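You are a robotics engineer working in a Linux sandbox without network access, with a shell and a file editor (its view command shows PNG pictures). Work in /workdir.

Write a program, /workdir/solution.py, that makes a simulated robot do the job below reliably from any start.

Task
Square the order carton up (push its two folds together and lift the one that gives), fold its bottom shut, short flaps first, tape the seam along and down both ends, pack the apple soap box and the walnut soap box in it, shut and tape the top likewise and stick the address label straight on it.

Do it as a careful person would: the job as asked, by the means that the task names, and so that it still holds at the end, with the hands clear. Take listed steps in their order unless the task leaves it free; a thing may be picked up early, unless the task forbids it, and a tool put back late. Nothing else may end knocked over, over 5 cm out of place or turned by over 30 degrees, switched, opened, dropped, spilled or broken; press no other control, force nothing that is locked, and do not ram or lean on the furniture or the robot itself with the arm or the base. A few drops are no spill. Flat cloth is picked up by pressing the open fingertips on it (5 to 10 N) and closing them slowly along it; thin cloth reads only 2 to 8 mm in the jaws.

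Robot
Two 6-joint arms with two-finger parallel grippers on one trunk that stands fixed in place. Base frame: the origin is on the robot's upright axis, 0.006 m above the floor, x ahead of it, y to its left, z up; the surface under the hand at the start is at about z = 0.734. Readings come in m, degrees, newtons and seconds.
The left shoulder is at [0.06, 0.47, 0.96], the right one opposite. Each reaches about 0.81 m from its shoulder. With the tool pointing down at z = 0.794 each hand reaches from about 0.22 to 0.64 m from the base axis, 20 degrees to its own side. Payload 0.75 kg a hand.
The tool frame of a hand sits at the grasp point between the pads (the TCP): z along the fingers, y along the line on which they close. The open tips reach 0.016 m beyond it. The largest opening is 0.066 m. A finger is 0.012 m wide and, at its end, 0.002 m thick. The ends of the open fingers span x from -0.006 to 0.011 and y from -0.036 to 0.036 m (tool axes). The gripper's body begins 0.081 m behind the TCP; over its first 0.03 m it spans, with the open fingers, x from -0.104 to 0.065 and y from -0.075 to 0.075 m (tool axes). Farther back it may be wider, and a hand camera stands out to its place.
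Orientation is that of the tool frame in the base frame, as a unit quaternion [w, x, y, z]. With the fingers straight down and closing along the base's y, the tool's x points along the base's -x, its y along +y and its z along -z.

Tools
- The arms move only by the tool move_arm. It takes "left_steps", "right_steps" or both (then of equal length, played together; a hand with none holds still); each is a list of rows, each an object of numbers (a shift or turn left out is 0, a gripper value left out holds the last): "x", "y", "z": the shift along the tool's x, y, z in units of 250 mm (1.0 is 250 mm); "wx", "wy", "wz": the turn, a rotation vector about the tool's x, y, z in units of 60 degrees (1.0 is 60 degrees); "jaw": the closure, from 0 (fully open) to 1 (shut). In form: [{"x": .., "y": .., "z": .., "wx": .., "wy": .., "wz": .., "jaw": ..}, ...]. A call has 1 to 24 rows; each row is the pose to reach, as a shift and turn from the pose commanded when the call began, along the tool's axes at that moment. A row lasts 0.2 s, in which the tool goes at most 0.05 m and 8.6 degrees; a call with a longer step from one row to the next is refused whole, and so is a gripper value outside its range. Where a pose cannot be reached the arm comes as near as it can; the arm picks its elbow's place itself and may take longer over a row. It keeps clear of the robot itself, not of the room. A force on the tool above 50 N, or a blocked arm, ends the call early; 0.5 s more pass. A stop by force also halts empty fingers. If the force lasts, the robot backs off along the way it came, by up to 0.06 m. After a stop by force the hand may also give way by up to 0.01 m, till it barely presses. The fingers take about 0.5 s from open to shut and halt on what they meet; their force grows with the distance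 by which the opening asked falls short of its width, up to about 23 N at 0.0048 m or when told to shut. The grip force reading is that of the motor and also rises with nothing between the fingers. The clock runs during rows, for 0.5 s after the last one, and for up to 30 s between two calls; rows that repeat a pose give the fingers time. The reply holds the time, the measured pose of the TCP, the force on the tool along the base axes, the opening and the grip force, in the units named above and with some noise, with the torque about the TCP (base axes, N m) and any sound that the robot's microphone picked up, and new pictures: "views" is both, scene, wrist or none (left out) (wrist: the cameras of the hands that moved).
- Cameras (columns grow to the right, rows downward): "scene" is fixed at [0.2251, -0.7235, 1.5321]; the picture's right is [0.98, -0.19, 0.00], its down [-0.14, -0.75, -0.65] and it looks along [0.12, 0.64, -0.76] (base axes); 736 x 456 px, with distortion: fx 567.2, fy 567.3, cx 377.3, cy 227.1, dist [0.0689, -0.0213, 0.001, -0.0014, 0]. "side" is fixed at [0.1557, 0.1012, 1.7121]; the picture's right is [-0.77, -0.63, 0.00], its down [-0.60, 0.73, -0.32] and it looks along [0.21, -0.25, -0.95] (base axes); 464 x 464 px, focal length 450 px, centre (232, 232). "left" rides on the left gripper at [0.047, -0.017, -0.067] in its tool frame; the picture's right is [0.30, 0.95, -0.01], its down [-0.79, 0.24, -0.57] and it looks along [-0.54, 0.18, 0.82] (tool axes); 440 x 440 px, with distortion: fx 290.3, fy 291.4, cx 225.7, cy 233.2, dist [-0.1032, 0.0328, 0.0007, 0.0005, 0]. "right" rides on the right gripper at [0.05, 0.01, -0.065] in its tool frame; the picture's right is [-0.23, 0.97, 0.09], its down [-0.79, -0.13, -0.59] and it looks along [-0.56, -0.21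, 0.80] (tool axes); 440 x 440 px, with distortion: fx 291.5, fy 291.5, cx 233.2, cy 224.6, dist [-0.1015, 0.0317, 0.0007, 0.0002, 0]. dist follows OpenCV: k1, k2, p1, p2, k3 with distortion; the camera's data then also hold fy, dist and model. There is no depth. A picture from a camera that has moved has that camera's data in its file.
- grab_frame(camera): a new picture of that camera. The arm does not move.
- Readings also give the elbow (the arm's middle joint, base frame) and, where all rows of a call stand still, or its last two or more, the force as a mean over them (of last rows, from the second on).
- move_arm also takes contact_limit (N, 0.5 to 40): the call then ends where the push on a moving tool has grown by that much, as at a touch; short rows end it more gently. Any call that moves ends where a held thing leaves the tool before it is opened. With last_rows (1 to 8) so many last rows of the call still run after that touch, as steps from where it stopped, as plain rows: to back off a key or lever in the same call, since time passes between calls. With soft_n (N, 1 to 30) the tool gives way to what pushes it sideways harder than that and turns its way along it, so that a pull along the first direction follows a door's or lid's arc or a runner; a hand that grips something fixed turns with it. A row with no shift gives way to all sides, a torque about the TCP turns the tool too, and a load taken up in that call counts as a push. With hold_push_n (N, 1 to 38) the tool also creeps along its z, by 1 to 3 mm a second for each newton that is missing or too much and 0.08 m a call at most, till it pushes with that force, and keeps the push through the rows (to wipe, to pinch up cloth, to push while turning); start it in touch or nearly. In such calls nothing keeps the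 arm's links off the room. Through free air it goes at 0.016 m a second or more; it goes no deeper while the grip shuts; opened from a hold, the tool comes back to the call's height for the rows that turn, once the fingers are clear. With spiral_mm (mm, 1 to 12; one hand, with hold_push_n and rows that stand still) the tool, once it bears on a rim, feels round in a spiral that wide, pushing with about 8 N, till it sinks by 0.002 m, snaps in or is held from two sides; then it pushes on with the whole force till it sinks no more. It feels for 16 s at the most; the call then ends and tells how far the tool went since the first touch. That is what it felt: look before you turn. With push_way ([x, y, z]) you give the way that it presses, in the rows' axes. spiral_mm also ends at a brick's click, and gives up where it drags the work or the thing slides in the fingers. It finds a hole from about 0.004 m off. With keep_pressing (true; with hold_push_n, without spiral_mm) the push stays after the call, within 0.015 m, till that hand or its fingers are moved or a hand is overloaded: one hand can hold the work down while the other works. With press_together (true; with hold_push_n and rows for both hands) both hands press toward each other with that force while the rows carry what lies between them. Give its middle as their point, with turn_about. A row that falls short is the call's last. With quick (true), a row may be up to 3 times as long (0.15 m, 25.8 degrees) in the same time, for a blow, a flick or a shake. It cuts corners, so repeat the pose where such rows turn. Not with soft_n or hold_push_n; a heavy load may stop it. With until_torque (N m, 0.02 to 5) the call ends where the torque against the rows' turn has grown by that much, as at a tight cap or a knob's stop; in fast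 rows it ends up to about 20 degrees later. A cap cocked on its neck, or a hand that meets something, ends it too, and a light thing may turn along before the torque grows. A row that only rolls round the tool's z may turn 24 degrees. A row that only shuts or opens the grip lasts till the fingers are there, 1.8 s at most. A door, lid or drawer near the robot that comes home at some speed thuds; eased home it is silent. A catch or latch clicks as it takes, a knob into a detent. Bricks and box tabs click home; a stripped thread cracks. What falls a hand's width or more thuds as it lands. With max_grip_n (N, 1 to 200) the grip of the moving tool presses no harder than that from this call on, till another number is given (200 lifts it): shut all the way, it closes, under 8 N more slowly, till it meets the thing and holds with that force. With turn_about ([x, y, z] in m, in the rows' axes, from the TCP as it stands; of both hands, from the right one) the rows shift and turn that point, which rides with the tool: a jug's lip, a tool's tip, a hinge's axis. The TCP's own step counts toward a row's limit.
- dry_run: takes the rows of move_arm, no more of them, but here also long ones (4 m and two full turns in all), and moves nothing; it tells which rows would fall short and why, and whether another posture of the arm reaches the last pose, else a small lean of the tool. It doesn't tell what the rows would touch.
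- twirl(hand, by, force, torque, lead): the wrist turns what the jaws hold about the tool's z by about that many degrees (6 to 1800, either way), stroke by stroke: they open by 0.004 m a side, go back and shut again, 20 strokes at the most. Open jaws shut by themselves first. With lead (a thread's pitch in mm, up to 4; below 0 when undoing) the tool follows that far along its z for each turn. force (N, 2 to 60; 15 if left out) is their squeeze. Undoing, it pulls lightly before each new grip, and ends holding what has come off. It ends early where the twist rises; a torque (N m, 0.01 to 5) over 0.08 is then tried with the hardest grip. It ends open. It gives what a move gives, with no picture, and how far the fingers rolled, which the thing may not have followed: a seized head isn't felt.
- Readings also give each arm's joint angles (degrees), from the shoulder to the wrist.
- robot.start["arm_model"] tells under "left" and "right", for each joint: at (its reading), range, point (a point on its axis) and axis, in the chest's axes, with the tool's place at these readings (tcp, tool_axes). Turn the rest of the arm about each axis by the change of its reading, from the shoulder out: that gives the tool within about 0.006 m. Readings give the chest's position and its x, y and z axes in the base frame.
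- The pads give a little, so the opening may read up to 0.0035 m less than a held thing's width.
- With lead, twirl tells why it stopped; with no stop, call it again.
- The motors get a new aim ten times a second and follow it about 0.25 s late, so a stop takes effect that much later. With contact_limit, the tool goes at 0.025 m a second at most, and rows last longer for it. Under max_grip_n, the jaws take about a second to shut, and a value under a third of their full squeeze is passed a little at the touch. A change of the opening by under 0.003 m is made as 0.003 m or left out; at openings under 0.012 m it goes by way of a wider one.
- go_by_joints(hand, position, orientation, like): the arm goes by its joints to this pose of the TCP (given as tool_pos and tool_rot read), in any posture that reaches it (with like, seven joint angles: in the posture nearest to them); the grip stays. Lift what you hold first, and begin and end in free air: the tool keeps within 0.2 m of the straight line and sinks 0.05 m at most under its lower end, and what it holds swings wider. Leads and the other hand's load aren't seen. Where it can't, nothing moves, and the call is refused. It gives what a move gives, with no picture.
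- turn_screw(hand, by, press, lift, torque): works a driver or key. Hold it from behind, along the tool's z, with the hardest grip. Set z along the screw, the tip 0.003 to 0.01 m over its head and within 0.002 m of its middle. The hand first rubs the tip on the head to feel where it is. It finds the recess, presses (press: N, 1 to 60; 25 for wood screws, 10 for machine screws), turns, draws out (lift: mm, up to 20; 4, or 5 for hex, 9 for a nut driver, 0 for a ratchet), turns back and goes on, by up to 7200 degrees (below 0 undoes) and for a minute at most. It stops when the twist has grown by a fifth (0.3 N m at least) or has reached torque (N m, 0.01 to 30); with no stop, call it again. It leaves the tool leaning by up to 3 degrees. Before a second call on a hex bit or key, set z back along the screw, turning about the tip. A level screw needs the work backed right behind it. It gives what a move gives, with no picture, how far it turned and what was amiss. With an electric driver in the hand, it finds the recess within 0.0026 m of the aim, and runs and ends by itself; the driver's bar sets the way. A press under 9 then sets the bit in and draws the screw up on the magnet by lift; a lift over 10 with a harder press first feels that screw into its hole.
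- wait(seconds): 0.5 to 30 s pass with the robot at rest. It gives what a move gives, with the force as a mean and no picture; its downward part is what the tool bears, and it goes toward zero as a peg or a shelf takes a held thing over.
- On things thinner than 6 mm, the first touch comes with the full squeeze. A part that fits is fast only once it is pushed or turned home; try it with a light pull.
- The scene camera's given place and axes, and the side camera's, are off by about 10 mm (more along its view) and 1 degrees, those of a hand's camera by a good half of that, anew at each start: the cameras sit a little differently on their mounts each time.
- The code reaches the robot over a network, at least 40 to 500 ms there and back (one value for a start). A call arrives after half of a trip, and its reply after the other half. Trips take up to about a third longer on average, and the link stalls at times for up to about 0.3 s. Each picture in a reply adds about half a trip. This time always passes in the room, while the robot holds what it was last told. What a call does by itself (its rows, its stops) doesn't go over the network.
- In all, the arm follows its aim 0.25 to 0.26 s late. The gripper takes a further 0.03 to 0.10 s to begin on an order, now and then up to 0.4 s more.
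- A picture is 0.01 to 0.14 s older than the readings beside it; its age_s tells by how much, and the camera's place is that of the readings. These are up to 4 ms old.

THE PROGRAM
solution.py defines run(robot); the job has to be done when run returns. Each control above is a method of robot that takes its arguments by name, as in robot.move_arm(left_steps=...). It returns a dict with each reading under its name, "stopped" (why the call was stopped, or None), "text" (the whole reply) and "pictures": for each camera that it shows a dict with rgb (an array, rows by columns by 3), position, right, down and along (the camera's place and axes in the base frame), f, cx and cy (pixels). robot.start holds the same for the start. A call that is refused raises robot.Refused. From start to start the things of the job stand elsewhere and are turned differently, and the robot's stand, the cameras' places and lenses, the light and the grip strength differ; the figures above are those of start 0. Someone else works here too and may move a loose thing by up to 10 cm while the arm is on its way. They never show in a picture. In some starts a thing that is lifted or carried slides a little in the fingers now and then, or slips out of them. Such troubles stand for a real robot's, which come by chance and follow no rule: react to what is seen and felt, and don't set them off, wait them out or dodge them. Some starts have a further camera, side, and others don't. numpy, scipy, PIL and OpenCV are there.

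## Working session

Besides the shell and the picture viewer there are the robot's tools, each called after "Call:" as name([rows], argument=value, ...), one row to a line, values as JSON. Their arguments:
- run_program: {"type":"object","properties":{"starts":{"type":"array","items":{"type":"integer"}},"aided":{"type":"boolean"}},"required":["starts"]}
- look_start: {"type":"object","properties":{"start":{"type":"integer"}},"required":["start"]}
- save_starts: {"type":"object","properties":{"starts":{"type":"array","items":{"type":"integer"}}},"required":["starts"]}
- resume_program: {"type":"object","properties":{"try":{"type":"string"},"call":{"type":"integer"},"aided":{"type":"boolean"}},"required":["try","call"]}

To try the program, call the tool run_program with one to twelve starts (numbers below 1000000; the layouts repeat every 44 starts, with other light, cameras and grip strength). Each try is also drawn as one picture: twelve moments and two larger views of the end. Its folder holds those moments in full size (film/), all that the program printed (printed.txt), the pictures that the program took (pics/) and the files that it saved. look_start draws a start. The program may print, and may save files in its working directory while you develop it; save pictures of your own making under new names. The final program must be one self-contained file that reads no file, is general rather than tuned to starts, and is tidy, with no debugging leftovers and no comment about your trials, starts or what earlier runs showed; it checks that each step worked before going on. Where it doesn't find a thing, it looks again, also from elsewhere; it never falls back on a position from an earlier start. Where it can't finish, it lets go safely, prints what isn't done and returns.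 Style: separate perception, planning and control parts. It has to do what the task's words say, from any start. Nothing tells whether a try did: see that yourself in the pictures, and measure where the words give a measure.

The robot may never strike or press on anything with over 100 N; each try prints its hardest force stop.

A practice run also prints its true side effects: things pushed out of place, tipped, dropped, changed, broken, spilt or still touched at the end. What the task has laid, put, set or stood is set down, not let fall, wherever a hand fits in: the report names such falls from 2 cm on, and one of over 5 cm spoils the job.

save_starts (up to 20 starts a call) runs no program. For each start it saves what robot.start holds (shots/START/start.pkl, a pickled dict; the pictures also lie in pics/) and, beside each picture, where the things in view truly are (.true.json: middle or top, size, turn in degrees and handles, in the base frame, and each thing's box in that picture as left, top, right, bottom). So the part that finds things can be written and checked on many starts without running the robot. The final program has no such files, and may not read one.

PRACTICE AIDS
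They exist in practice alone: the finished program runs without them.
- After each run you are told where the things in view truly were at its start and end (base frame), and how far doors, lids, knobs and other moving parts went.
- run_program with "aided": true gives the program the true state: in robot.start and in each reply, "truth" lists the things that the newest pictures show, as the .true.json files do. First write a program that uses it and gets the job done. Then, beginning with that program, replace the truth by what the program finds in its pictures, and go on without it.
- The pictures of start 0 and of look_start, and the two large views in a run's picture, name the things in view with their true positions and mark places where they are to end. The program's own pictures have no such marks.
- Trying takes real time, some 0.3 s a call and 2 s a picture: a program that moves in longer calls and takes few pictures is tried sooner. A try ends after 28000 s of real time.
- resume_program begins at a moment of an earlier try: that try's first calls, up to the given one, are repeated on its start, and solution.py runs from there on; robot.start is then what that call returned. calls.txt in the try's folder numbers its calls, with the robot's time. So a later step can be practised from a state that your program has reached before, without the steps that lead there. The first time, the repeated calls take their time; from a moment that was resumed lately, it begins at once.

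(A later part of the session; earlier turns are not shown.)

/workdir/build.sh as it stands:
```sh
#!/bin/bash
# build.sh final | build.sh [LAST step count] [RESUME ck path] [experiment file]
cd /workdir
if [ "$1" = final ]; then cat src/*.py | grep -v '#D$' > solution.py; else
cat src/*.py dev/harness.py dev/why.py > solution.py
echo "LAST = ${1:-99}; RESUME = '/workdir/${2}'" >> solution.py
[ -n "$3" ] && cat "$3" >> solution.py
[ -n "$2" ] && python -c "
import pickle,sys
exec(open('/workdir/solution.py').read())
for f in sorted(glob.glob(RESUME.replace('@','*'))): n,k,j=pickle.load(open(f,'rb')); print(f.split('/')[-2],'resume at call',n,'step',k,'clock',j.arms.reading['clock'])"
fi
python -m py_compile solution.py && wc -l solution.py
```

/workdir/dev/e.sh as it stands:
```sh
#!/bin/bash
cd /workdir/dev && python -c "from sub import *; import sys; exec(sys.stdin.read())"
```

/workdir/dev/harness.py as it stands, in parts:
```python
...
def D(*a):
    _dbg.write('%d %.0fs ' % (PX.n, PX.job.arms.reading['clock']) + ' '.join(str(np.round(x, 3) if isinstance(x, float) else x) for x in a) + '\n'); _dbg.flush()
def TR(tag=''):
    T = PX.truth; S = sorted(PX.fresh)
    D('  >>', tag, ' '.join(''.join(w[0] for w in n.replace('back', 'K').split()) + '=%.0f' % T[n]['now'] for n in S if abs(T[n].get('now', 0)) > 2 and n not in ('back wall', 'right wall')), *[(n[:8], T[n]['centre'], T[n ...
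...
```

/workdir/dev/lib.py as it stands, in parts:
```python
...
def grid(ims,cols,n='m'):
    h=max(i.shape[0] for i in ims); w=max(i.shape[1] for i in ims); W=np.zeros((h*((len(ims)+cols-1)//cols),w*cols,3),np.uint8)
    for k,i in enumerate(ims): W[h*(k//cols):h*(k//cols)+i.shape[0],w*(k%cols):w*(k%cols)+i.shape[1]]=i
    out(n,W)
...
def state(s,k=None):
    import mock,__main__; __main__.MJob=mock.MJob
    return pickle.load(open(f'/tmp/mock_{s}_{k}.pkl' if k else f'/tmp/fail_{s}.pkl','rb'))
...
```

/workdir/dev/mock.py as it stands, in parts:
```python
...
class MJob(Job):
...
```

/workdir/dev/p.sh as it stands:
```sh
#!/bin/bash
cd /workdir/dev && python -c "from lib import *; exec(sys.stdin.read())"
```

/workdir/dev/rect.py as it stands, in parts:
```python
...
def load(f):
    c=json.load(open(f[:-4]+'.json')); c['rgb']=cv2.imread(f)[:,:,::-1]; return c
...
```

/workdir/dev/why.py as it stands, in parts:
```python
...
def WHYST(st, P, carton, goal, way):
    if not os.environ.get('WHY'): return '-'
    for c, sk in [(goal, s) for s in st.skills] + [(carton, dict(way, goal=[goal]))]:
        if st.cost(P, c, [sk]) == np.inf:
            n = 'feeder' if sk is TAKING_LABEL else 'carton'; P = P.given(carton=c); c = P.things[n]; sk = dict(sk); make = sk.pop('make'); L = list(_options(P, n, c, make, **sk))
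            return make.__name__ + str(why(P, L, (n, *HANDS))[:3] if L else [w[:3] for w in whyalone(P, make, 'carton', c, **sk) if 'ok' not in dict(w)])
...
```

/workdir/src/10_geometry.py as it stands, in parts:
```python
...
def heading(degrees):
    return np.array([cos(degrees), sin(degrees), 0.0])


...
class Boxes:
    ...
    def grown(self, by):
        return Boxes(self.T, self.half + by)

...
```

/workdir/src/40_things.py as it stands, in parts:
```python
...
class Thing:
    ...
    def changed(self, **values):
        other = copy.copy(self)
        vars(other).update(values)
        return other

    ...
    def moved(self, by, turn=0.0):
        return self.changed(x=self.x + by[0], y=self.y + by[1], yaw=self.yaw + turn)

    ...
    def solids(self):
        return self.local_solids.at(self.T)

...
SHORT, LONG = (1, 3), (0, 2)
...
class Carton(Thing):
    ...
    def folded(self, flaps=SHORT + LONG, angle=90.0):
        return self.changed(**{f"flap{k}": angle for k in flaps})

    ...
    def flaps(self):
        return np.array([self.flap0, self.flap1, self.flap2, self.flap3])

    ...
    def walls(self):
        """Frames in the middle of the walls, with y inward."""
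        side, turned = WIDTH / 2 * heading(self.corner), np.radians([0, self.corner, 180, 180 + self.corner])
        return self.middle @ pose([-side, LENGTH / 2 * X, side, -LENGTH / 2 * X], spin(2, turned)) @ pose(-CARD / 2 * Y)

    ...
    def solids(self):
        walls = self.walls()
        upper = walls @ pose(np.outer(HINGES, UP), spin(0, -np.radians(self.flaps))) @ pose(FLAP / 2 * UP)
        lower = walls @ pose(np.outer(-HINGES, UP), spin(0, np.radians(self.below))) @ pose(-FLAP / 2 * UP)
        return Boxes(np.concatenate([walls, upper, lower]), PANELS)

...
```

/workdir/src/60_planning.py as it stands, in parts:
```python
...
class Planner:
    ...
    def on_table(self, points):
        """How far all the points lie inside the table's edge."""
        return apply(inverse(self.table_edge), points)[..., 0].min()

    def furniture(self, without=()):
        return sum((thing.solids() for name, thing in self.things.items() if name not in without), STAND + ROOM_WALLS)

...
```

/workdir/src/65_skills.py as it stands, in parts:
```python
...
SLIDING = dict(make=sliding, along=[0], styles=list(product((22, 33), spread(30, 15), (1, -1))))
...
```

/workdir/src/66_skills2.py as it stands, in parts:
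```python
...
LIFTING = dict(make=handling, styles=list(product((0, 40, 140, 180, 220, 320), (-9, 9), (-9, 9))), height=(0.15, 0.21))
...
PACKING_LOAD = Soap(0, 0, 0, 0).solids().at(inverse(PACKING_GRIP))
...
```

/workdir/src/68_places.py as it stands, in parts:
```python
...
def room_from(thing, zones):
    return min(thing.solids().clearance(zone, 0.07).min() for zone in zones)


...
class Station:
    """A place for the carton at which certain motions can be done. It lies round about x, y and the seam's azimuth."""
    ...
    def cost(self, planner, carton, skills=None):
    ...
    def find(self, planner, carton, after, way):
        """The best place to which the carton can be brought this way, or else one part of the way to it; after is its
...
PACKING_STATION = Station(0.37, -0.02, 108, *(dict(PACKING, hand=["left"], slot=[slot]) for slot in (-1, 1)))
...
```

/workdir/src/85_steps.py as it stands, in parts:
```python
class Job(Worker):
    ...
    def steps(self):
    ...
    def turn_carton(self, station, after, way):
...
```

```bash
cd /workdir && python - <<'EOF'
import glob,re
for f in sorted(glob.glob('runs/1[01][0-9]_start*/dbg.txt')):
    L=open(f).read().split('\n')
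    for i,l in enumerate(L):
        if '===== 7' in l:
            s=[x for x in L[:i] if 'see carton' in x][-1]
            print(f.split('/')[1],re.findall(r"'(?:corner|flap\d)': (\S+?)[,}]",s), end=' | ')
EOF
grep -n "def handling" -A 30 src/66_skills2.py; dev/p.sh <<'EOF'
j=state(19,7); P=j.planner; c=j.things['carton']
for k in range(4): print(k,[ '%.1f'%PACKING_STATION.cost(P,c.folded([k],a)) for a in range(-4,26,2)])
print([ '%.1f'%PACKING_STATION.cost(P,c.changed(corner=a)) for a in range(78,103,2)])
ims=[cv2.imread(glob.glob('/workdir/runs/111_start%d/pics/%03d_*.png'%(s,n))[0])[:,:,::-1] for s,ns in ((43,(379,381,382)),) for n in ns]
grid(ims,3)
EOF
```

```text
100_start104 ['92.3', '-1.7', '0.4', '2.2', '1.6'] | 100_start105 ['92.4', '0.0', '0.4', '1.5', '1.3'] | 100_start107 ['92.5', '0.8', '-2.1', '-0.1', '1.4'] | 100_start109 ['92.5', '-0.7', '0.7', '0.9', '0.6'] | 100_start110 ['92.8', '0.7', '0.9', '0.1', '1.0'] | 100_start99 ['92.9', '-0.0', '0.3', '0.5', '-0.2'] | 104_start108 ['92.6', '-0.9', '0.5', '-0.4', '0.1'] | 104_start111 ['93.0', '-0.6', '0.6', '1.3', '1.1'] | 104_start112 ['92.1', '-0.3', '0.7', '0.2', '1.2'] | 104_start113 ['93.2', '0.3', '2.4', '0.1', '-1.0'] | 104_start114 ['90.3', '0.7', '0.2', '0.4', '0.7'] | 104_start115 ['92.5', '-0.1', '-0.4', '0.5', '1.1'] | 104_start117 ['92.0', '-0.8', '-0.3', '1.2', '0.9'] | 104_start118 ['92.2', '0.8', '0.3', '-0.3', '0.9'] | 107_start116 ['92.6', '-0.6', '-0.3', '1.8', '0.9'] | 107_start119 ['92.3', '1.6', '1.8', '-0.7', '-0.0'] | 107_start121 ['92.7', '-0.0', '0.4', '-0.2', '0.2'] | 107_start122 ['93.1', '0.9', '0.1', '-0.6', '1.4'] | 107_start123 ['92.5', '1.1', '0.5', '-1.1', '0.1'] | 107_start124 ['92.9', '1.1', '0.2', '-1.2', '0.4'] | 107_start125 ['92.1', '-0.8', '-0.8', '1.4', '2.1'] | 107_start127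 ['92.0', '1.9', '1.2', '-1.2', '-0.8'] | 110_start132 ['92.1', '0.3', '-0.0', '1.2', '0.8'] | 110_start133 ['91.9', '-1.7', '0.7', '1.2', '-0.9'] | 110_start144 ['91.0', '0.8', '1.8', '1.3', '1.3'] | 110_start158 ['91.7', '0.3', '0.3', '0.3', '0.8'] | 110_start161 ['92.5', '0.9', '1.0', '1.0', '0.0'] | 110_start163 ['93.2', '0.3', '0.3', '0.6', '1.5'] | 110_start164 ['92.2', '0.8', '0.2', '0.8', '1.3'] | 110_start170 ['92.5', '0.0', '1.5', '0.4', '-0.9'] | 110_start171 ['90.8', '0.3', '0.2', '0.2', '-2.1'] | 8:def handling(carton, styles, goal, turn, height, higher=0.0):
9-    """The open fingertips squeeze the end walls, lift the carton to a height, turn it over about the line between them
10-    and set it down at the goal.
11-
12-    A hand's style is the slant of the line through its two fingertips, and its tilt about that line at the start and
13-    at the end; tilted by more than some 15 degrees, fingertips don't grip. Phases: squeeze; lift; turn; set down; off.
14-    """
15-    slack = 0.0
16-    if isinstance(carton, LyingCarton):  # the squeeze brings leaning walls upright
17-        slack, carton = 0.8 * WIDTH * abs(cos(carton.corner)), carton.changed(corner=90)
18-    middle, place, axis, solids, grips = carton.middle[:3, 3], goal.middle[:3, 3], seam_of(carton)[1], carton.solids(), []
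19-    wanted = (0.1 + goal.table - np.array([middle[2], place[2]])).clip(0, (0.018, 0.012))
20-    for hand, (slant, *tilts) in styles.items():  # off the middle of the wall, where the hand would be too near the table
21-        raised = (wanted + (0, higher * (1 - 0.5 * abs(sin(slant))))) @ [UP, UP @ rotation(axis, turn)]
22-        wall = shifted(carton.walls()[wall_for(hand, carton, SHORT)], raised)
23-        grips.append((wall @ pose(-0.004 * Y, spin(1, np.radians(slant)) @ axes(Y, X)), tilts))
24-    swivel = azimuth(seam_of(goal)[1]) - azimuth(axis)
25-
26-    def key(part, above=0.0, clear=0.0, high=0.0):
27-        turned_over = about(middle, UP, part * swivel) @ about(middle, axis, part * turn)
28-        lift = carton.table + max(above - solids.at(turned_over).corners()[..., 2].min(), high - middle[2])
29-        moved, T = shifted(turned_over, part * (place - middle) * [1, 1, 0] + lift * UP), []
30-        for grip, tilts in grips:
31-            tilt = np.interp(part, (0, 1), tilts)
32-            T.append(moved @ backed(backed(grip, clear + 0.007 * abs(sin(tilt))) @ pose(R=spin(1, np.radians(tilt))), TIP))
33-        return dict(T=T, force=[(moved @ grip)[:3, 2] * (0 if clear else 12) for grip, _ in grips], work=solids.at(moved))
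34-
35-    cost = goal.cost + height + 10 * higher + sum(0.05 + 0.3 * abs(sin(slant)) for slant, _, _ in styles.values())
36-    motion = Motion(styles, gap=0.056, **key(0, clear=0.025 + slack), cost=cost)
37-    motion.to(**key(0, clear=0.003), step=0.01).to(**key(0), rows=6).to(rows=2).then().to(**key(0, 0.025), step=0.005).then()
38-    for part in np.linspace(0, 1, abs(turn) // 20 + 3):
0 ['3.3', '3.3', '3.3', '3.3', '3.4', '3.4', '3.5', 'inf', 'inf', 'inf', 'inf', 'inf', 'inf', 'inf', 'inf']
1 ['3.3', '3.3', '3.3', '3.3', '3.3', '3.4', '4.0', '4.0', '4.0', '4.0', '4.0', '4.0', 'inf', 'inf', 'inf']
2 ['3.2', '3.2', '3.3', 'inf', 'inf', 'inf', 'inf', 'inf', 'inf', 'inf', 'inf', 'inf', 'inf', 'inf', 'inf']
3 ['3.3', '3.3', '3.3', '3.3', '3.3', '3.4', '3.5', '3.5', '3.5', '3.5', '3.5', '3.5', 'inf', 'inf', 'inf']
['3.5', '3.4', '3.4', '3.4', '3.4', '3.3', '3.3', '3.3', '3.4', '3.4', '3.4', '3.4', '3.5']Traceback (most recent call last):
  File "<string>", line 1, in <module>
    from lib import *; exec(sys.stdin.read())
                       ~~~~^^^^^^^^^^^^^^^^^^
  File "<string>", line 4, in <module>
IndexError: list index out of range
```

View /workdir/pics/m.png

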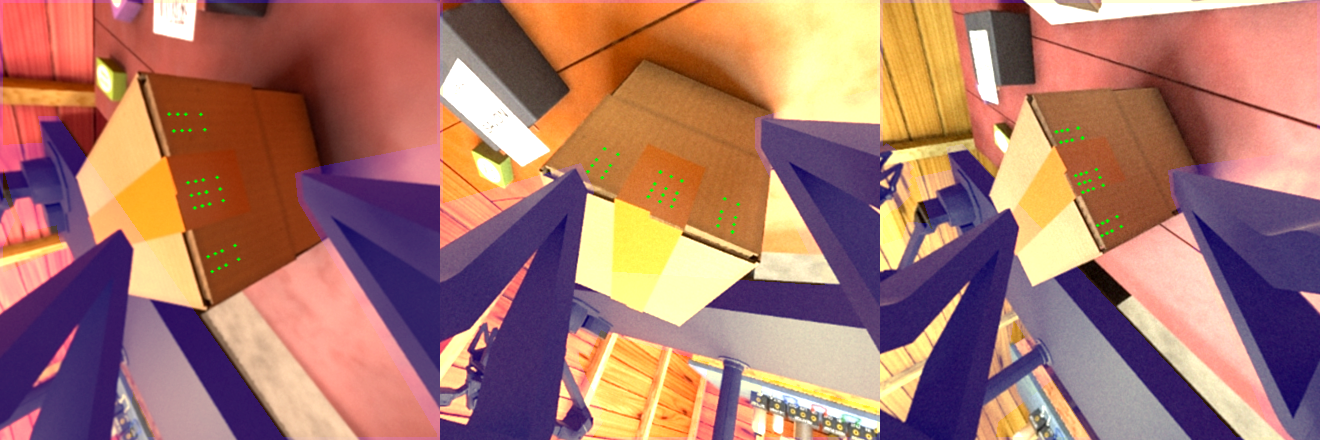

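```bash
cd /workdir; sed -n 36,158p src/66_skills2.py; sed -n 146,192p src/60_planning.py
```

```text
    motion = Motion(styles, gap=0.056, **key(0, clear=0.025 + slack), cost=cost)
    motion.to(**key(0, clear=0.003), step=0.01).to(**key(0), rows=6).to(rows=2).then().to(**key(0, 0.025), step=0.005).then()
    for part in np.linspace(0, 1, abs(turn) // 20 + 3):
        motion.to(**key(part, 0.025, high=height), step=0.01, turn=4)
    motion.then().to(**key(1, 0.025), step=0.01).to(**key(1, 0.001), step=0.004).then()
    return motion.to(**key(1, clear=0.002), rows=6).to(**key(1, clear=0.025), step=0.012)


LIFTING = dict(make=handling, styles=list(product((0, 40, 140, 180, 220, 320), (-9, 9), (-9, 9))), height=(0.15, 0.21))
STANDING_UP = dict(LIFTING, turn=[90], higher=(0, 0.028))


def shoving(thing, hand, spot, way, gap, lean, roll, swing=0, room=0.03):
    """Two fingertips push a thing from a spot at its side, as far as way goes. Phases: down; push; off."""
    out = -unit(way)
    touch = tool_at(apply(thing.T, spot), rotation(UP, swing) @ axes(leaning(out, lean), roll * np.cross(UP, out)))
    motion = Motion(hand, shifted(touch, 0.03 * UP + room * out), gap, thing.solids(), cost=0.005 * abs(swing)).by(-0.03 * UP).then()
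    return motion.to(touch, step=0.008).by(way, step=0.008, carry=True).then().by(room * out, step=0.01).by(0.04 * UP)


def pushing(soap, goal, **how):
    """Shut fingertips shove a soap box along one of its own axes."""
    way = goal.place - soap.place
    spot = 0.018 * UP - unit(way) @ soap.T[:3, :3] * (np.array(soap.size) / 2 + 0.006)
    return shoving(soap, spot=spot, way=way, gap=0, room=0.007, **how)


SHOVING = dict(make=shoving, lean=(35, 45, 55), roll=(1, -1))
PUSHING = dict(make=pushing, hand=HANDS, lean=(15, 35, 55), roll=(1, -1), swing=(0, 45, -45, 90, -90, 135, -135))


def folding(carton, styles, flaps, hard=1.0):
    """A hand lays its outer pad on a flap and folds it in. The other one does the same with the opposite flap, or else
    backs that wall up with its shut fingers.

    The short flaps are pressed far into the carton, so that they spring back to level. A hand's style is its roll, and
    its lean outward and along the crease. Phases: down; begin to fold; fold; ease off.
    """
    short, gap = flaps[0] in SHORT, 0.034
    backing, steadying = (0.012, 0.08) if carton.flaps[flaps[0] - 2] < 10 else (-0.018, 0.35)  # the lower it is backed, the sooner it tips

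    def key(angle, part=1.0, clear=0.0, above=0.0):
        T, forces, gaps = [], [], []
        bend = max(angle, min(*carton.flaps[list(flaps)], 85))
        lever = np.interp(bend, (100, 140), (0.05, 0.037)) if short else 0.056
        for hand, (roll, lean, sideways) in styles.items():
            wall = wall_for(hand, carton, SHORT if short else LONG)
            crease, inward, _, hinge = carton.hinges()[wall, :3].T
            onto, along = cos(bend) * inward - sin(bend) * UP, sin(bend) * inward + cos(bend) * UP
            force = part * (0.2 if short else 0.39) / lever * (hard * onto - steadying * cos(bend) * along * (len(flaps) == 1))
            if wall in flaps:
                spot, lean = hinge + lever * along - (0.003 + clear) * onto, np.interp(bend, (100, 140), (lean, 2))
            else:
                spot, force = hinge + backing * UP - (0.006 + clear) * inward, max(force @ inward, 0) * inward
            tilted = rotation(np.cross(UP, crease) * np.sign(crease @ Y) * -Arm(hand).sign, sideways)
            R = tilted @ axes(leaning(-inward, lean), roll * inward)
            gaps.append(gap * (wall in flaps))
            T.append(tool_at(spot + above * UP, R, -roll * gaps[-1] / 2))
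            forces.append(force)
        return dict(T=T, force=forces, gap=gaps, work=carton.folded(flaps, bend).solids())

    motion = Motion(styles, **key(0, 0, 0.012, 0.05), cost=sum(0.01 * (lean + abs(sideways)) for _, lean, sideways in styles.values()))
    motion.to(**key(0, 0, 0.012), step=0.012).then().to(**key(0, 0), rows=3).to(**key(10), rows=5).to(**key(25), rows=3).then()
    for angle in range(30, 101 if short else 91, 10):
        motion.to(**key(angle), rows=2)
    if short:
        gap = 0.016
        for angle in (110, 125, 140, 152):
            motion.to(**key(angle), rows=3)
    motion.then()
    for angle, part in ((135, 0.6), (115, 0.3), (90, 0)) if short else ((70, 0.4), (52, 0)):
        motion.to(**key(angle, part), rows=3)
    return motion.to(**key(angle, 0, 0.008)).by(0.055 * UP)


FOLDING = {SHORT: dict(make=folding, flaps=[SHORT], styles=list(product((1, -1), (20, 28), (0, -8, 8)))),
           **{(flap,): dict(make=folding, flaps=[(flap,)], styles=list(product((1, -1), (15, 30, 40), (0, 15, 30, 40))))
              for flap in range(4)}}


def seam_of(carton):
    """The middle of the shut carton's top, and the way along its seam to the left."""
    return carton.middle[:3, 3] + (HEIGHT + CARD) / 2 * UP, carton.T[:3, 0] * np.sign(carton.T[1, 0])


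def holding(carton, along, aside, lean, swing, roll):
    """The left fingertips press the carton's top down: astride the seam, or aside from it. Phases: on; off."""
    top, ahead = seam_of(carton)
    out = rotation(UP, -swing) @ ahead
    touch = tool_at(top + along * ahead + aside * np.cross(ahead, UP) + 0.007 * UP, axes(leaning(out, lean), roll * np.cross(out, UP)))
    motion = Motion("left", shifted(touch, (0.03 if aside else 0.075) * UP), 0.034 if aside else OPEN, carton.folded().solids(),
                    cost=0.005 * lean)
    for angle in () if aside else (48, 60, 75):
        motion.to(shifted(touch, 0.058 * cos(angle) * UP), 2 * (WIDTH / 2 - 0.058 * sin(angle)), -10 * UP * (angle > 50), step=0.008,
                  rows=3)
    motion.to(touch, 0.034, step=0.008).to(force=-17 * UP, rows=4).then()
    return motion.to(force=0, rows=3).by(0.04 * UP, step=0.012)


HOLDING_ASTRIDE = dict(make=holding, along=[0.065], aside=[0], lean=(25, 37), swing=[0], roll=(1, -1))
HOLDING_ASIDE = dict(make=holding, along=(0, 0.03, 0.06), aside=[0.06], lean=(30, 40), swing=(70, 90, 110), roll=(1, -1))


def taking(thing, hand, grip, height, turn=0, cost=0.0):
    """The jaws may stand turned a little against the thing, which then gives way. Phases: down to it; up."""
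    grasp = thing.T @ grip
    twisted = about(grasp[:3, 3], UP, turn)
    motion = Motion(hand, shifted(twisted @ grasp, min(height, 0.07) * UP), thing.gap, thing.solids()[:3], cost=cost + 0.05 * abs(turn))
    motion.grip, motion.breadth = grip, thing.breadth
    return motion.to(twisted @ grasp, step=0.012).then().by(height * UP, gap=0, step=0.008, carry=True)


def laying(thing, hand, grip):
    """Phases: down onto the table; up without it."""
    grasp = thing.T @ grip
    motion = Motion(hand, shifted(grasp, 0.05 * UP), 0, cost=thing.cost)
    motion.load[hand] = thing.solids().at(inverse(grasp)).grown(-0.008)
    return motion.to(shifted(grasp, 0.015 * UP), step=0.012).to(grasp, step=0.004).then().by(0.06 * UP, gap=thing.gap, step=0.012)


def taking_gun(gun, lean, turn):
    return taking(gun, "right", HeldGun(lean).grip, 0.1, turn, 0.2 * abs(lean - 42))


    def tightness(self, motion, obstacles, furniture, margin):
        """The cost of the narrow places on a motion, which is infinite where it would hit something."""
        gaps, count = motion.gaps(), len(motion.hands)
        work, load = motion.work(), {**self.arms.load, **motion.load}
        whole, bodies = ([self.arms.models[hand].boxes(motion.q[k], gaps[:, k], tips, load[hand] if tips or not len(work.half) else Boxes())
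                          for k, hand in enumerate(motion.hands)] for tips in (True, False))
        room = min(min(bodies[k].clearance(obstacles).min(), whole[k].clearance(furniture + motion.around).min()) for k in range(count))
        if count == 2 and room > margin:
            room = min(room, whole[0].clearance(whole[1]).min() - 0.005)
        if room < margin:
            return np.inf
        near = min(body.clearance(work, 0.02).min() for body in bodies)
        swept = work.clearance(furniture, 0.03)
        if near < 0 or swept.min() < min(0.008, swept[0] - 0.002):
            return np.inf
        return 40 * max(margin + 0.025 - room, 0) + 60 * max(0.012 - near, 0) + 40 * (0.03 - swept.min())

    def feasible(self, motions, without=(), margin=0.005, only_better=False):
        """The motions that can be done, with their costs completed; the things named don't count as obstacles."""
        obstacles = {hands: self.obstacles(hands, without) for hands in (HANDS[:1], HANDS[1:], HANDS)}
        furniture, best = self.furniture(without), np.inf
        for motion in sorted(motions, key=lambda motion: motion.cost):
            if motion.cost < best:
                motion.cost += self.postures(motion)
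            if motion.cost < best:
                motion.cost += self.tightness(motion, obstacles[motion.hands], furniture, margin)
            if motion.cost < best:
                best = motion.cost if only_better else best
                yield motion

    def options(self, name, thing, make, **choices):
        """The alternatives of a motion. Where each hand has its styles, only the best of either hand are paired."""
        if isinstance(choices.get("styles", [{}])[0], dict):
            yield from alternatives(make, thing, **choices)
            return
        styles = choices.pop("styles")
        for values in product(*choices.values()):
            choice, best = {key: [value] for key, value in zip(choices, values)}, []
            for hand in HANDS:
                alone = alternatives(make, thing, styles=[{hand: style} for style in styles] * all(best), **choice)
                best.append([motion.choice["styles"] for motion in sorted(self.feasible(alone, (name, *HANDS)), key=lambda m: m.cost)[:4]])
            yield from alternatives(make, thing, styles=[{**left, **right} for left, right in product(*best)], **choice)

    def best(self, motions, without=(), margin=0.005):
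        return min(self.feasible(motions, without, margin, only_better=True), key=lambda motion: motion.cost, default=None)
```

```bash
cd /workdir && dev/e.sh <<'EOF'
sub(66,'''    motion.load[hand], motion.around = PACKING_LOAD.grown(-0.01), carton.solids().grown(-0.002)
''','''    motion.load[hand] = PACKING_LOAD.grown(-0.01)
    motion.around = carton.folded(angle=0).solids().grown(-0.002)  # flaps that lean in a little give way
''')
sub(66,'''higher=(0, 0.028))
''','''higher=(0, 0.028))
CARRYING = dict(make=handling, styles=[(slant, tilt, tilt) for slant, tilt in product((0, 20, 160, 180, 200, 340), (-9, 9))],
                height=[0], turn=[0])
''')
sub(85,'''            goal = station.find(self.planner, carton, carton, SLIDING)
''','''            if carton.flaps[list(SHORT)].min() < 45:  # there is no room for the hands above the ends
                self.turn_carton(station, carton, CARRYING)
                continue
            goal = station.find(self.planner, carton, carton, SLIDING)
''')
EOF
cat >> dev/mock_more.py <<'EOF'
if os.environ.get('N'):
    _rng=np.random.default_rng(int(os.environ['N']))
    def _track(s,name,*h,**e):
        t=s.things[name].changed(**e); old=getattr(t,'noise',{}); new={}
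        if type(t) is Carton:
            new=dict(x=_rng.normal(0,.003),y=_rng.normal(0,.003),yaw=_rng.normal(0,1),table=_rng.normal(0,.0005))
            if not t.strips: new.update({f'flap{k}':_rng.normal(0,2.) for k in range(4)})
            if not t.strips and not t.below: new['corner']=_rng.normal(-2,1.5)
        s.things[name]=t.changed(noise=new,**{k:getattr(t,k)+v-old.get(k,0)*(k not in 'xyaw') for k,v in new.items()}); return s.things[name]
    MJob.track=_track
EOF
./build.sh; cd dev; (G='zzz' python mock.py 0 3 > /tmp/m03.txt; N=1 G='zzz' python mock.py 3 14 > /tmp/mN1.txt) ; cat /tmp/m03.txt | grep -c .; grep -h "TROUBLE\|Trace" /tmp/m03.txt /tmp/mN1.txt | cut -c1-300
```

```text
2902 solution.py
Still running in the background as job /tmp/bash_jobs.1000/9f2fa9480714 (pid 25844).
```

```bash
cat /tmp/bash_jobs.1000/9f2fa9480714/stdout; cat /tmp/mN1.txt | cut -c1-16 | tr '\n' ';'
```

```text
2902 solution.py
40
 9 213s cpu14 TROUBLE 5 the carton doesnt stay where it is
10 203s cpu11 TROUBLE 5 the carton doesnt stay where it is
23 158s cpu7 TROUBLE 4 the carton doesnt stay where it is
24 180s cpu12 TROUBLE 5 the carton doesnt stay where it is
25 221s cpu12 TROUBLE 5 the carton doesnt stay where it is
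27 158s cpu9 TROUBLE 4 the carton doesnt stay where it is
31 548s cpu24 TROUBLE 8 the carton doesnt stay where it is
33 215s cpu15 TROUBLE 5 the carton doesnt stay where it is
 0 971s cpu31 ; 1 854s cpu31 ; 2 835s cpu40 ; 3 869s cpu32 ; 4 901s cpu32 ; 5 926s cpu52 ; 6 940s cpu42 ; 7 912s cpu32 ; 8 861s cpu32 ; 9 213s cpu14 TR;10 203s cpu11 TR;11 886s cpu34 ;12 945s cpu34 ;13 874s cpu32 ;14 917s cpu33 ;15 918s cpu37 ;16 899s cpu32 ;17 903s cpu33 ;18 943s cpu32 ;19 887s cpu33 ;20 919s cpu31 ;21 903s cpu33 ;22 913s cpu33 ;23 158s cpu7 TRO;24 180s cpu12 TR;25 221s cpu12 TR;26 923s cpu32 ;27 158s cpu9 TRO;28 867s cpu31 ;29 886s cpu31 ;30 936s cpu33 ;31 548s cpu24 TR;32 959s cpu150 ;33 215s cpu15 TR;34 886s cpu30 ;35 919s cpu31 ;36 877s cpu33 ;37 879s cpu33 ;38 897s cpu31 ;39 939s cpu38 ;
```

```bash
cd /workdir && timeout 560 dev/p.sh <<'EOF'
import mock,lib
r=np.random.default_rng(1)
for s,k in ((19,7),(20,7),(3,7),(5,9),(7,9),(11,4),(12,4),(13,4),(14,7),(15,8)):
    j=state(s,k); P=j.planner; c=j.things['carton']; L=[]; lib.D=lambda *a:L.append(a[0]) if a[0] in('turn the carton','slid') else 0
    for _ in range(99):
        d=r.uniform(.05,.1)*heading(r.uniform(0,360)); c2=c.moved(d,r.uniform(-15,15))
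        if room_from(c2,[P.furniture(['carton'])])>.005 and P.on_table(c2.walls()[:, :3, 3])>0: break
    j.things['carton']=c2; t0=time.time()
    try: j.steps()[k][1](); o='ok'
    except Trouble as e: o=e
    print(s,k,d[:2].round(2),round(c2.yaw),o,L,round(time.time()-t0),flush=True)
EOF
```

```text
19 7 [ 0.   -0.05] 109 no place to work on the carton [] 8
20 7 [ 0.02 -0.06] 102 ok ['turn the carton'] 1
3 7 [-0.    0.06] 115 ok [] 1
5 9 [-0.02 -0.1 ] 109 ok [] 1
7 9 [-0.01  0.08] 118 ok [] 1
11 4 [ 0.02 -0.05] 119 ok ['turn the carton'] 3
12 4 [0.03 0.08] 120 no place to work on the carton [] 103
13 4 [0.05 0.03] 121 no place to work on the carton [] 106
14 7 [ 0.04 -0.07] 102 ok ['turn the carton'] 1
15 8 [-0.04 -0.05] 120 no place to work on the carton [] 9
```

```bash
cd /workdir && WHY=1 timeout 560 dev/p.sh <<'EOF'
import mock,lib
r=np.random.default_rng(1)
for s,k in ((19,7),(20,7),(3,7),(5,9),(7,9),(11,4),(12,4),(13,4),(14,7),(15,8)):
    j=state(s,k); P=j.planner; c=j.things['carton']
    for _ in range(99):
        d=r.uniform(.05,.1)*heading(r.uniform(0,360)); c2=c.moved(d,r.uniform(-15,15))
        if room_from(c2,[P.furniture(['carton'])])>.005 and P.on_table(c2.walls()[:, :3, 3])>0: break
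    if s in (19,12,13,15):
        S=Station(0,0,0); print(s,c2.place,c2.yaw,WHYST(S,P,c2,c2,CARRYING),'||',WHYST(S,P,c2,c,CARRYING),'||',WHYST(S,P,c2,c,dict(LIFTING,turn=[0],height=[0])))
EOF
cat dev/jumps.py | head -20; grep -h "moved!" runs/{09,10,11}*_start*/dbg.txt | awk '{print $4}' | sort | uniq -c
```

```text
19 [ 0.3516 -0.0725  0.7318] 108.80506653483798 handling[[('l fore-stand p0', 6), ('l rail-stand p0', 5), ('l fore-stand p4', 1)]] || handling[[('l fore-stand p0', 7), ('l rail-stand p0', 4), ('l j4 p4', 1)]] || None
12 [0.4246 0.0321 0.7295] 120.32219469068099 handling[[('r j1 p0', 10), ('r reach p0', 2)]] || handling[[('r j1 p0', 10), ('r reach p0', 2)]] || None
13 [ 0.4505 -0.0167  0.7428] 121.49710890733547 handling[[('r j1 p0', 10), ('r reach p0', 2)]] || handling[[('r j1 p0', 10), ('r reach p0', 2)]] || None
15 [ 0.3307 -0.0721  0.747 ] 119.65994247416731 handling[[('l fore-stand p0', 3), ('l finger-stand p0', 3), ('l j4 p0', 3)]] || handling[[('l j4 p4', 5), ('l finger-stand p0', 3), ('l j3 p2', 2)]] || handling[[('l j4 p4', 6), ('l j3 p2', 4), ('l rail-stand p0', 4)]]
# things that jumped while no hand was near
from lib import *
for r in sorted(sum((glob.glob('/workdir/runs/'+p) for p in sys.argv[1:]),[])):
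    if not os.path.exists(r+'/log.pkl'): continue
    last={}; near={}; o=[]
    for e in readlog(r.split('/')[-1]):
        if 'call' in e:
            for n,t in last.items(): near[n]=min(near.get(n,9),*(np.linalg.norm(np.subtract(e['read'][h+'_tool_pos'],t['handles'][0] if t.get('handles') else t['centre'])) for h in HANDS))
        for t in e.get('truth') or []:
            n=t['name']
            if n in ('apple soap box','walnut soap box','red tape gun','label feeder','order carton','carton leaflet'):
                if n in last:
                    d=np.subtract(t['centre'],last[n]['centre'])
                    if np.linalg.norm(d)>.015 and near.get(n,9)>(.045 if 'soap' in n else .07 if 'gun' in n else .1 if 'feed' in n else .2): o.append('%d %s %s %d near%.2f'%(e['n'],n,(d*1e3).round(),t['yaw']-last[n]['yaw'],near.get(n,9)))
                last[n]=t; near[n]=9
    if last: print(r.split('/')[-1],' | '.join(o))
      3 gun
      2 walnut
```

```bash
cd /workdir && dev/e.sh <<'EOF'
sub(66,'''CARRYING = dict(make=handling, styles=[(slant, tilt, tilt) for slant, tilt in product((0, 20, 160, 180, 200, 340), (-9, 9))],
                height=[0], turn=[0])
''','''CARRYING = dict(LIFTING, turn=[0], height=[0])
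''')
EOF
cat > /tmp/exp.py <<'EOF'
def experiment(job):
    c = job.things['carton']; D(c.place, c.yaw)
    job.turn_carton(Station(c.x + 0.01, c.y - 0.05, 102, *PACKING_STATION.skills), c, CARRYING); TR()
    c = job.things['carton']; D(c.place, c.yaw)
    job.turn_carton(PACKING_STATION, c, CARRYING); TR()
EOF
./build.sh 0 'runs/110_start@/ck_9.pkl' /tmp/exp.py; cd dev; python jumps.py '10[0-9]_*' '110_*' | grep '|\|\[' | cut -c1-200
```

```text
110_start132 resume at call 551 step 9 clock 1028.5
110_start133 resume at call 430 step 9 clock 892.7
110_start144 resume at call 462 step 9 clock 881.2
110_start158 resume at call 465 step 9 clock 863.1
110_start161 resume at call 467 step 9 clock 879.8
110_start163 resume at call 462 step 9 clock 826.0
110_start164 resume at call 460 step 9 clock 1089.0
110_start170 resume at call 461 step 9 clock 894.0
110_start171 resume at call 477 step 9 clock 881.3
2906 solution.py
100_start104 402 apple soap box [  49. -358.  165.] -19 near0.38 | 427 walnut soap box [-122. -331.  157.] -113 near0.36 | 486 apple soap box [ 83. -58.   0.] 37 near0.10 | 486 walnut soap box [ 50. -
100_start105 489 apple soap box [-161. -433.  165.] -296 near0.48 | 522 walnut soap box [ -19. -294.  161.] 42 near0.35 | 578 apple soap box [ 55. -60.   0.] 30 near0.12 | 578 walnut soap box [ 32. -7
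100_start107 428 apple soap box [-29.  24.   0.] -2 near0.07 | 429 apple soap box [-17.  16.   0.] 0 near9.00 | 453 apple soap box [  63. -393.  166.] 111 near0.44 | 484 walnut soap box [-120. -294.  
100_start109 407 apple soap box [-126. -312.  165.] -283 near0.37 | 440 walnut soap box [  63. -290.  161.] 62 near0.35 | 498 apple soap box [ 53. -59.   0.] 29 near0.11 | 498 walnut soap box [ 29. -7
100_start110 396 apple soap box [-113. -393.  167.] 69 near0.39 | 429 walnut soap box [   0. -294.  160.] 2 near0.33 | 496 apple soap box [ 54. -59.   0.] 28 near0.11 | 496 walnut soap box [ 28. -75. 
100_start99 57 walnut soap box [12. 62.  0.] 0 near0.06 | 453 apple soap box [  92. -352.  164.] 173 near0.41 | 486 walnut soap box [ -20. -373.  163.] -33 near0.41 | 546 apple soap box [ 59. -60.   0
104_start108 421 apple soap box [ -86. -376.  163.] -247 near0.38 | 449 walnut soap box [  56. -294.  160.] -84 near0.35 | 507 apple soap box [ 59. -62.   0.] 31 near0.11 | 507 walnut soap box [ 32. -
104_start111 399 apple soap box [-168. -397.  162.] 109 near0.41 | 428 walnut soap box [ -27. -292.  157.] -38 near0.35 | 495 apple soap box [ 60. -60.   0.] 30 near0.12 | 495 walnut soap box [ 31. -7
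104_start112 417 apple soap box [-161. -399.  167.] -201 near0.44 | 446 walnut soap box [ -22. -292.  159.] -71 near0.33 | 505 apple soap box [ 57. -58.   0.] 28 near0.11 | 505 walnut soap box [ 34. -
104_start113 406 apple soap box [  80. -354.  166.] 131 near0.40 | 438 walnut soap box [ -56. -289.  158.] -54 near0.35 | 493 apple soap box [ 57. -59.   0.] 30 near0.12 | 493 walnut soap box [ 28. -7
104_start114 286 order carton [  1.  -1. -32.] -1 near0.24 | 584 apple soap box [   0. -351.  165.] 96 near0.39 | 616 walnut soap box [ 108. -290.  158.] -331 near0.36 | 676 apple soap box [ 52. -63. 
104_start115 410 apple soap box [ -85. -355.  165.] -329 near0.38 | 440 walnut soap box [  11. -289.  158.] -15 near0.33 | 497 apple soap box [ 56. -61.   0.] 29 near0.11 | 497 walnut soap box [ 30. -
104_start117 204 order carton [ -6. -31.   0.] 1 near0.26 | 473 apple soap box [  -6. -350.  163.] 38 near0.40 | 502 walnut soap box [  58. -373.  161.] -123 near0.40 | 567 apple soap box [ 57. -60.  
104_start118 258 order carton [ -8. -21.   0.] 2 near0.25 | 540 apple soap box [-105. -321.  167.] 59 near0.37 | 573 walnut soap box [  -3. -294.  158.] -17 near0.34 | 634 apple soap box [ 34. -57.   
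107_start116 72 walnut soap box [42. 66.  0.] 4 near0.07 | 444 apple soap box [  39. -358.  166.] -18 near0.40 | 477 walnut soap box [-181. -251.  156.] 9 near0.35 | 534 apple soap box [ 56. -54.   0.
107_start119 400 apple soap box [-12.  76.   0.] -2 near0.07 | 401 apple soap box [-4. 23.  0.] 0 near9.00 | 427 apple soap box [ -96. -450.  168.] 114 near0.39 | 461 walnut soap box [  28. -330.  161
107_start121 381 apple soap box [  73. -353.  163.] 100 near0.40 | 411 walnut soap box [-187. -257.  160.] 17 near0.35 | 471 apple soap box [ 55. -62.   0.] 29 near0.11 | 471 walnut soap box [ 31. -79
107_start122 399 apple soap box [  71. -356.  166.] 57 near0.40 | 428 walnut soap box [ -68. -295.  161.] -111 near0.33 | 485 apple soap box [ 60. -60.   0.] 30 near0.11 | 485 walnut soap box [ 34. -7
107_start123 428 apple soap box [ 117. -354.  164.] -152 near0.42 | 460 walnut soap box [ -29. -283.  160.] -55 near0.34 | 519 apple soap box [ 55. -63.   0.] 30 near0.10 | 519 walnut soap box [ 27. -
107_start124 59 walnut soap box [ -8. -73.   0.] 0 near0.08 | 172 order carton [ -5. -32.   0.] 1 near0.25 | 457 apple soap box [  36. -352.  164.] 77 near0.38 | 487 walnut soap box [ -64. -375.  160.
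107_start125 139 order carton [ -1. -26.   0.] 1 near0.25 | 536 apple soap box [  65. -357.  162.] 120 near0.40 | 566 walnut soap box [ -63. -376.  156.] -135 near0.28 | 625 apple soap box [ 62. -52. 
107_start127 539 apple soap box [  68. -349.  166.] 8 near0.39 | 568 walnut soap box [ -69. -297.  159.] 15 near0.34 | 625 apple soap box [ 61. -59.   0.] 30 near0.11 | 625 walnut soap box [ 32. -78. 
110_start132 507 apple soap box [-108. -395.  166.] 150 near0.41 | 539 walnut soap box [   9. -292.  158.] -72 near0.34 | 604 apple soap box [ 83. -84.   0.] 37 near0.10 | 604 walnut soap box [  47. -
110_start133 384 apple soap box [  28. -356.  167.] -271 near0.40 | 416 walnut soap box [-187. -211.  156.] -15 near0.32 | 468 apple soap box [ 37. -86.   0.] 30 near0.12 | 468 walnut soap box [  11. 
110_start144 416 apple soap box [  -7. -354.  164.] -246 near0.32 | 448 walnut soap box [-186. -256.  155.] -21 near0.34 | 515 apple soap box [ 57. -56.   0.] 31 near0.11 | 515 walnut soap box [ 32. -
110_start158 424 apple soap box [  -8. -354.  163.] 96 near0.37 | 451 walnut soap box [  90. -296.  159.] -330 near0.36 | 508 apple soap box [ 61. -58.   0.] 30 near0.11 | 508 walnut soap box [ 34. -7
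110_start161 426 apple soap box [   0. -347.  166.] 42 near0.39 | 454 walnut soap box [-139. -373.  159.] -75 near0.44 | 521 apple soap box [ 54. -59.   0.] 29 near0.11 | 521 walnut soap box [ 26. -77
110_start163 145 order carton [ -5. -17.   0.] 0 near0.25 | 419 apple soap box [-127. -358.  160.] 111 near0.33 | 448 walnut soap box [  16. -333.  159.] -21 near0.37 | 507 apple soap box [ 60. -59.  
110_start164 411 apple soap box [  47. -485.  171.] -171 near0.42 | 446 walnut soap box [-208. -381.  165.] 87 near0.44 | 507 apple soap box [ 80. -11.   0.] 30 near0.11 | 507 walnut soap box [ 52. -2
110_start170 414 apple soap box [ -60. -354.  167.] -247 near0.41 | 447 walnut soap box [  46. -294.  160.] -314 near0.36 | 506 apple soap box [ 40. -59.   0.] 33 near0.12 | 506 walnut soap box [ 12. 
110_start171 433 apple soap box [  75. -347.  168.] 9 near0.39 | 463 walnut soap box [ -62. -295.  160.] 16 near0.35 | 519 apple soap box [ 53. -63.   0.] 32 near0.11 | 519 walnut soap box [ 26. -81. 
```

Call:
resume_program(try="110_start163", call=462, aided=true)

```text
start 163: the program ran to its end; ended at 875 s after 39 calls; force stops 0; side effects: none; picture: runs/116_start163/film.png
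truly, at the start (base frame, m): order carton middle [0.44, -0.243, 0.74], turned -76.0 degrees; apple soap box middle [0.512, -0.03, 0.753], turned -91.0 degrees; order carton inside top [0.397, -0.254, 0.817], turned -76.0 degrees; walnut soap box middle [0.416, 0.011, 0.753], turned 173.0 degrees; address label middle [0.504, 0.138, 0.814], turned -67.0 degrees; order carton left bottom flap middle [0.349, -0.23, 0.747], turned to 0.0 degrees (shut 90.0, open 0.0); order carton front bottom flap middle [0.354, -0.265, 0.74], turned to 0.0 degrees (shut 90.0, open 0.0); order carton left wall middle [0.432, -0.209, 0.747], turned to 2.0 degrees (shut 90.0, open 0.0); order carton back bottom flap middle [0.391, -0.41, 0.749], turned to 0.0 degrees (shut 90.0, open 0.0); order carton left top flap middle [0.514, -0.188, 0.747], turned to 0.0 degrees (shut 90.0, open 0.0); order carton front top flap middle [0.527, -0.221, 0.74], turned to 0.0 degrees (shut 90.0, open 0.0); order carton back wall middle [0.478, -0.388, 0.749], turned to 178.0 degrees (shut 90.0, open 0.0); order carton right bottom flap middle [0.404, -0.443, 0.743], turned to -0.0 degrees (shut 90.0, open 0.0); order carton right wall middle [0.486, -0.422, 0.743], turned to 2.0 degrees (shut 90.0, open 0.0); order carton back top flap middle [0.564, -0.366, 0.749], turned to 0.0 degrees (shut 90.0, open 0.0); order carton right top flap middle [0.569, -0.401, 0.743], turned to -0.0 degrees (shut 90.0, open 0.0)
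truly, at the end (base frame, m): order carton middle [0.445, 0.008, 0.791], turned -71.0 degrees; apple soap box middle [0.405, -0.043, 0.761], turned 19.0 degrees; order carton inside top [0.372, -0.017, 0.746], turned -71.0 degrees; walnut soap box middle [0.385, 0.018, 0.76], turned -162.0 degrees; address label middle [0.504, 0.138, 0.814], turned -67.0 degrees; order carton left wall middle [0.337, 0.086, 0.791], turned to 87.4 degrees (shut 90.0, open 0.0); order carton right wall middle [0.409, -0.126, 0.791], turned to 87.4 degrees (shut 90.0, open 0.0); order carton left top flap middle [0.337, 0.085, 0.876], turned to 1.5 degrees (shut 90.0, open 0.0); order carton right top flap middle [0.409, -0.125, 0.876], turned to 0.3 degrees (shut 90.0, open 0.0); order carton left bottom flap middle [0.351, 0.051, 0.744], turned to 89.9 degrees (shut 90.0, open 0.0); order carton right bottom flap middle [0.395, -0.09, 0.744], turned to 89.9 degrees (shut 90.0, open 0.0); order carton front bottom flap middle [0.408, -0.004, 0.74], turned to 90.2 degrees (shut 90.0, open 0.0); order carton back wall middle [0.301, -0.047, 0.791], turned to 92.6 degrees (shut 90.0, open 0.0); order carton front top flap middle [0.444, 0.008, 0.88], turned to 0.6 degrees (shut 90.0, open 0.0); order carton back bottom flap middle [0.337, -0.035, 0.74], turned to 90.2 degrees (shut 90.0, open 0.0); order carton back top flap middle [0.302, -0.047, 0.88], turned to 0.9 degrees (shut 90.0, open 0.0)
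truly, parts that move: order carton left bottom flap turns from 90 (shut) to 0 (open) degrees: 0 at the start, -0.1 to 155.9 on the way, 89.9 at the end; order carton front bottom flap turns from 90 (shut) to 0 (open) degrees: 0 at the start, 0 to 90.4 on the way, 90.2 at the end; order carton left wall turns from 90 (shut) to 0 (open) degrees: 2 at the start, 2 to 135 on the way, 87.4 at the end; order carton back bottom flap turns from 90 (shut) to 0 (open) degrees: 0 at the start, 0 to 90.4 on the way, 90.2 at the end; order carton left top flap turns from 90 (shut) to 0 (open) degrees: 0 at the start, 0 to 1.7 on the way, 1.5 at the end; order carton front top flap turns from 90 (shut) to 0 (open) degrees: 0 at the start, -0.3 to 2.3 on the way, 0.6 at the end; order carton back wall turns from 90 (shut) to 0 (open) degrees: 178 at the start, 45 to 178 on the way, 92.6 at the end; order carton right bottom flap turns from 90 (shut) to 0 (open) degrees: -0 at the start, -0 to 155.9 on the way, 89.9 at the end
clock 874 calls 501 cpu 6 MB 238
```

```bash
cd /workdir && cut -c1-200 runs/116_start163/dbg.txt
```

```text
462 826s [ 0.369 -0.02   0.738] 107.442
462 826s turn the carton {'styles': {'left': (140, 9, 9), 'right': (180, 9, 9)}, 'height': 0, 'turn': 0} 1.389
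469 840s   see carton {'x': 0.369, 'y': -0.023, 'yaw': 106.3, 'table': 0.738, 'below': 90.0, 'corner': 93.7, 'flap0': 0.4, 'flap1': -0.3, 'flap2': 1.1, 'flap3': 2.5} agr [(0.73, 114), (0.53, 200), (0.
474 848s   spread 0.001
475 850s   spread 0.001
476 851s   spread 0.002
477 853s   spread 0.002
482 855s   see carton {'x': 0.379, 'y': -0.043, 'yaw': 110.9, 'table': 0.738, 'below': 90.0, 'corner': 93.1, 'flap0': 0.7, 'flap1': 1.5, 'flap2': 0.6, 'flap3': 1.8} agr [(0.71, 106), (0.55, 188), (0.5
482 855s   >>  Kbf=90 fbf=90 lbf=90 lw=87 rbf=90 ('order ca', [0.451, -0.014, 0.791], -69.0, 90)
482 855s [ 0.379 -0.043  0.738] 110.878
482 855s turn the carton {'styles': {'left': (140, 9, 9), 'right': (180, 9, 9)}, 'height': 0, 'turn': 0} 0.552
488 860s   see carton {'x': 0.38, 'y': -0.045, 'yaw': 110.1, 'table': 0.738, 'below': 90.0, 'corner': 93.9, 'flap0': -0.0, 'flap1': 0.3, 'flap2': 0.9, 'flap3': 2.9} agr [(0.72, 110), (0.56, 190), (0.5
493 867s   spread 0.002
494 868s   spread 0.001
495 870s   spread 0.001
496 872s   spread 0.001
501 874s   see carton {'x': 0.371, 'y': -0.019, 'yaw': 108.8, 'table': 0.738, 'below': 90.0, 'corner': 93.0, 'flap0': 0.6, 'flap1': 1.3, 'flap2': 0.6, 'flap3': 2.0} agr [(0.7, 108), (0.55, 199), (0.57
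501 874s   >>  Kbf=90 fbf=90 lbf=90 lw=87 rbf=90 ('order ca', [0.445, 0.008, 0.791], -71.0, 90)
```

```bash
cd /workdir; ./build.sh; df -h /workdir | tail -1
```

```text
2901 solution.py
/dev/vda        252G   25G   57G  30% /
```

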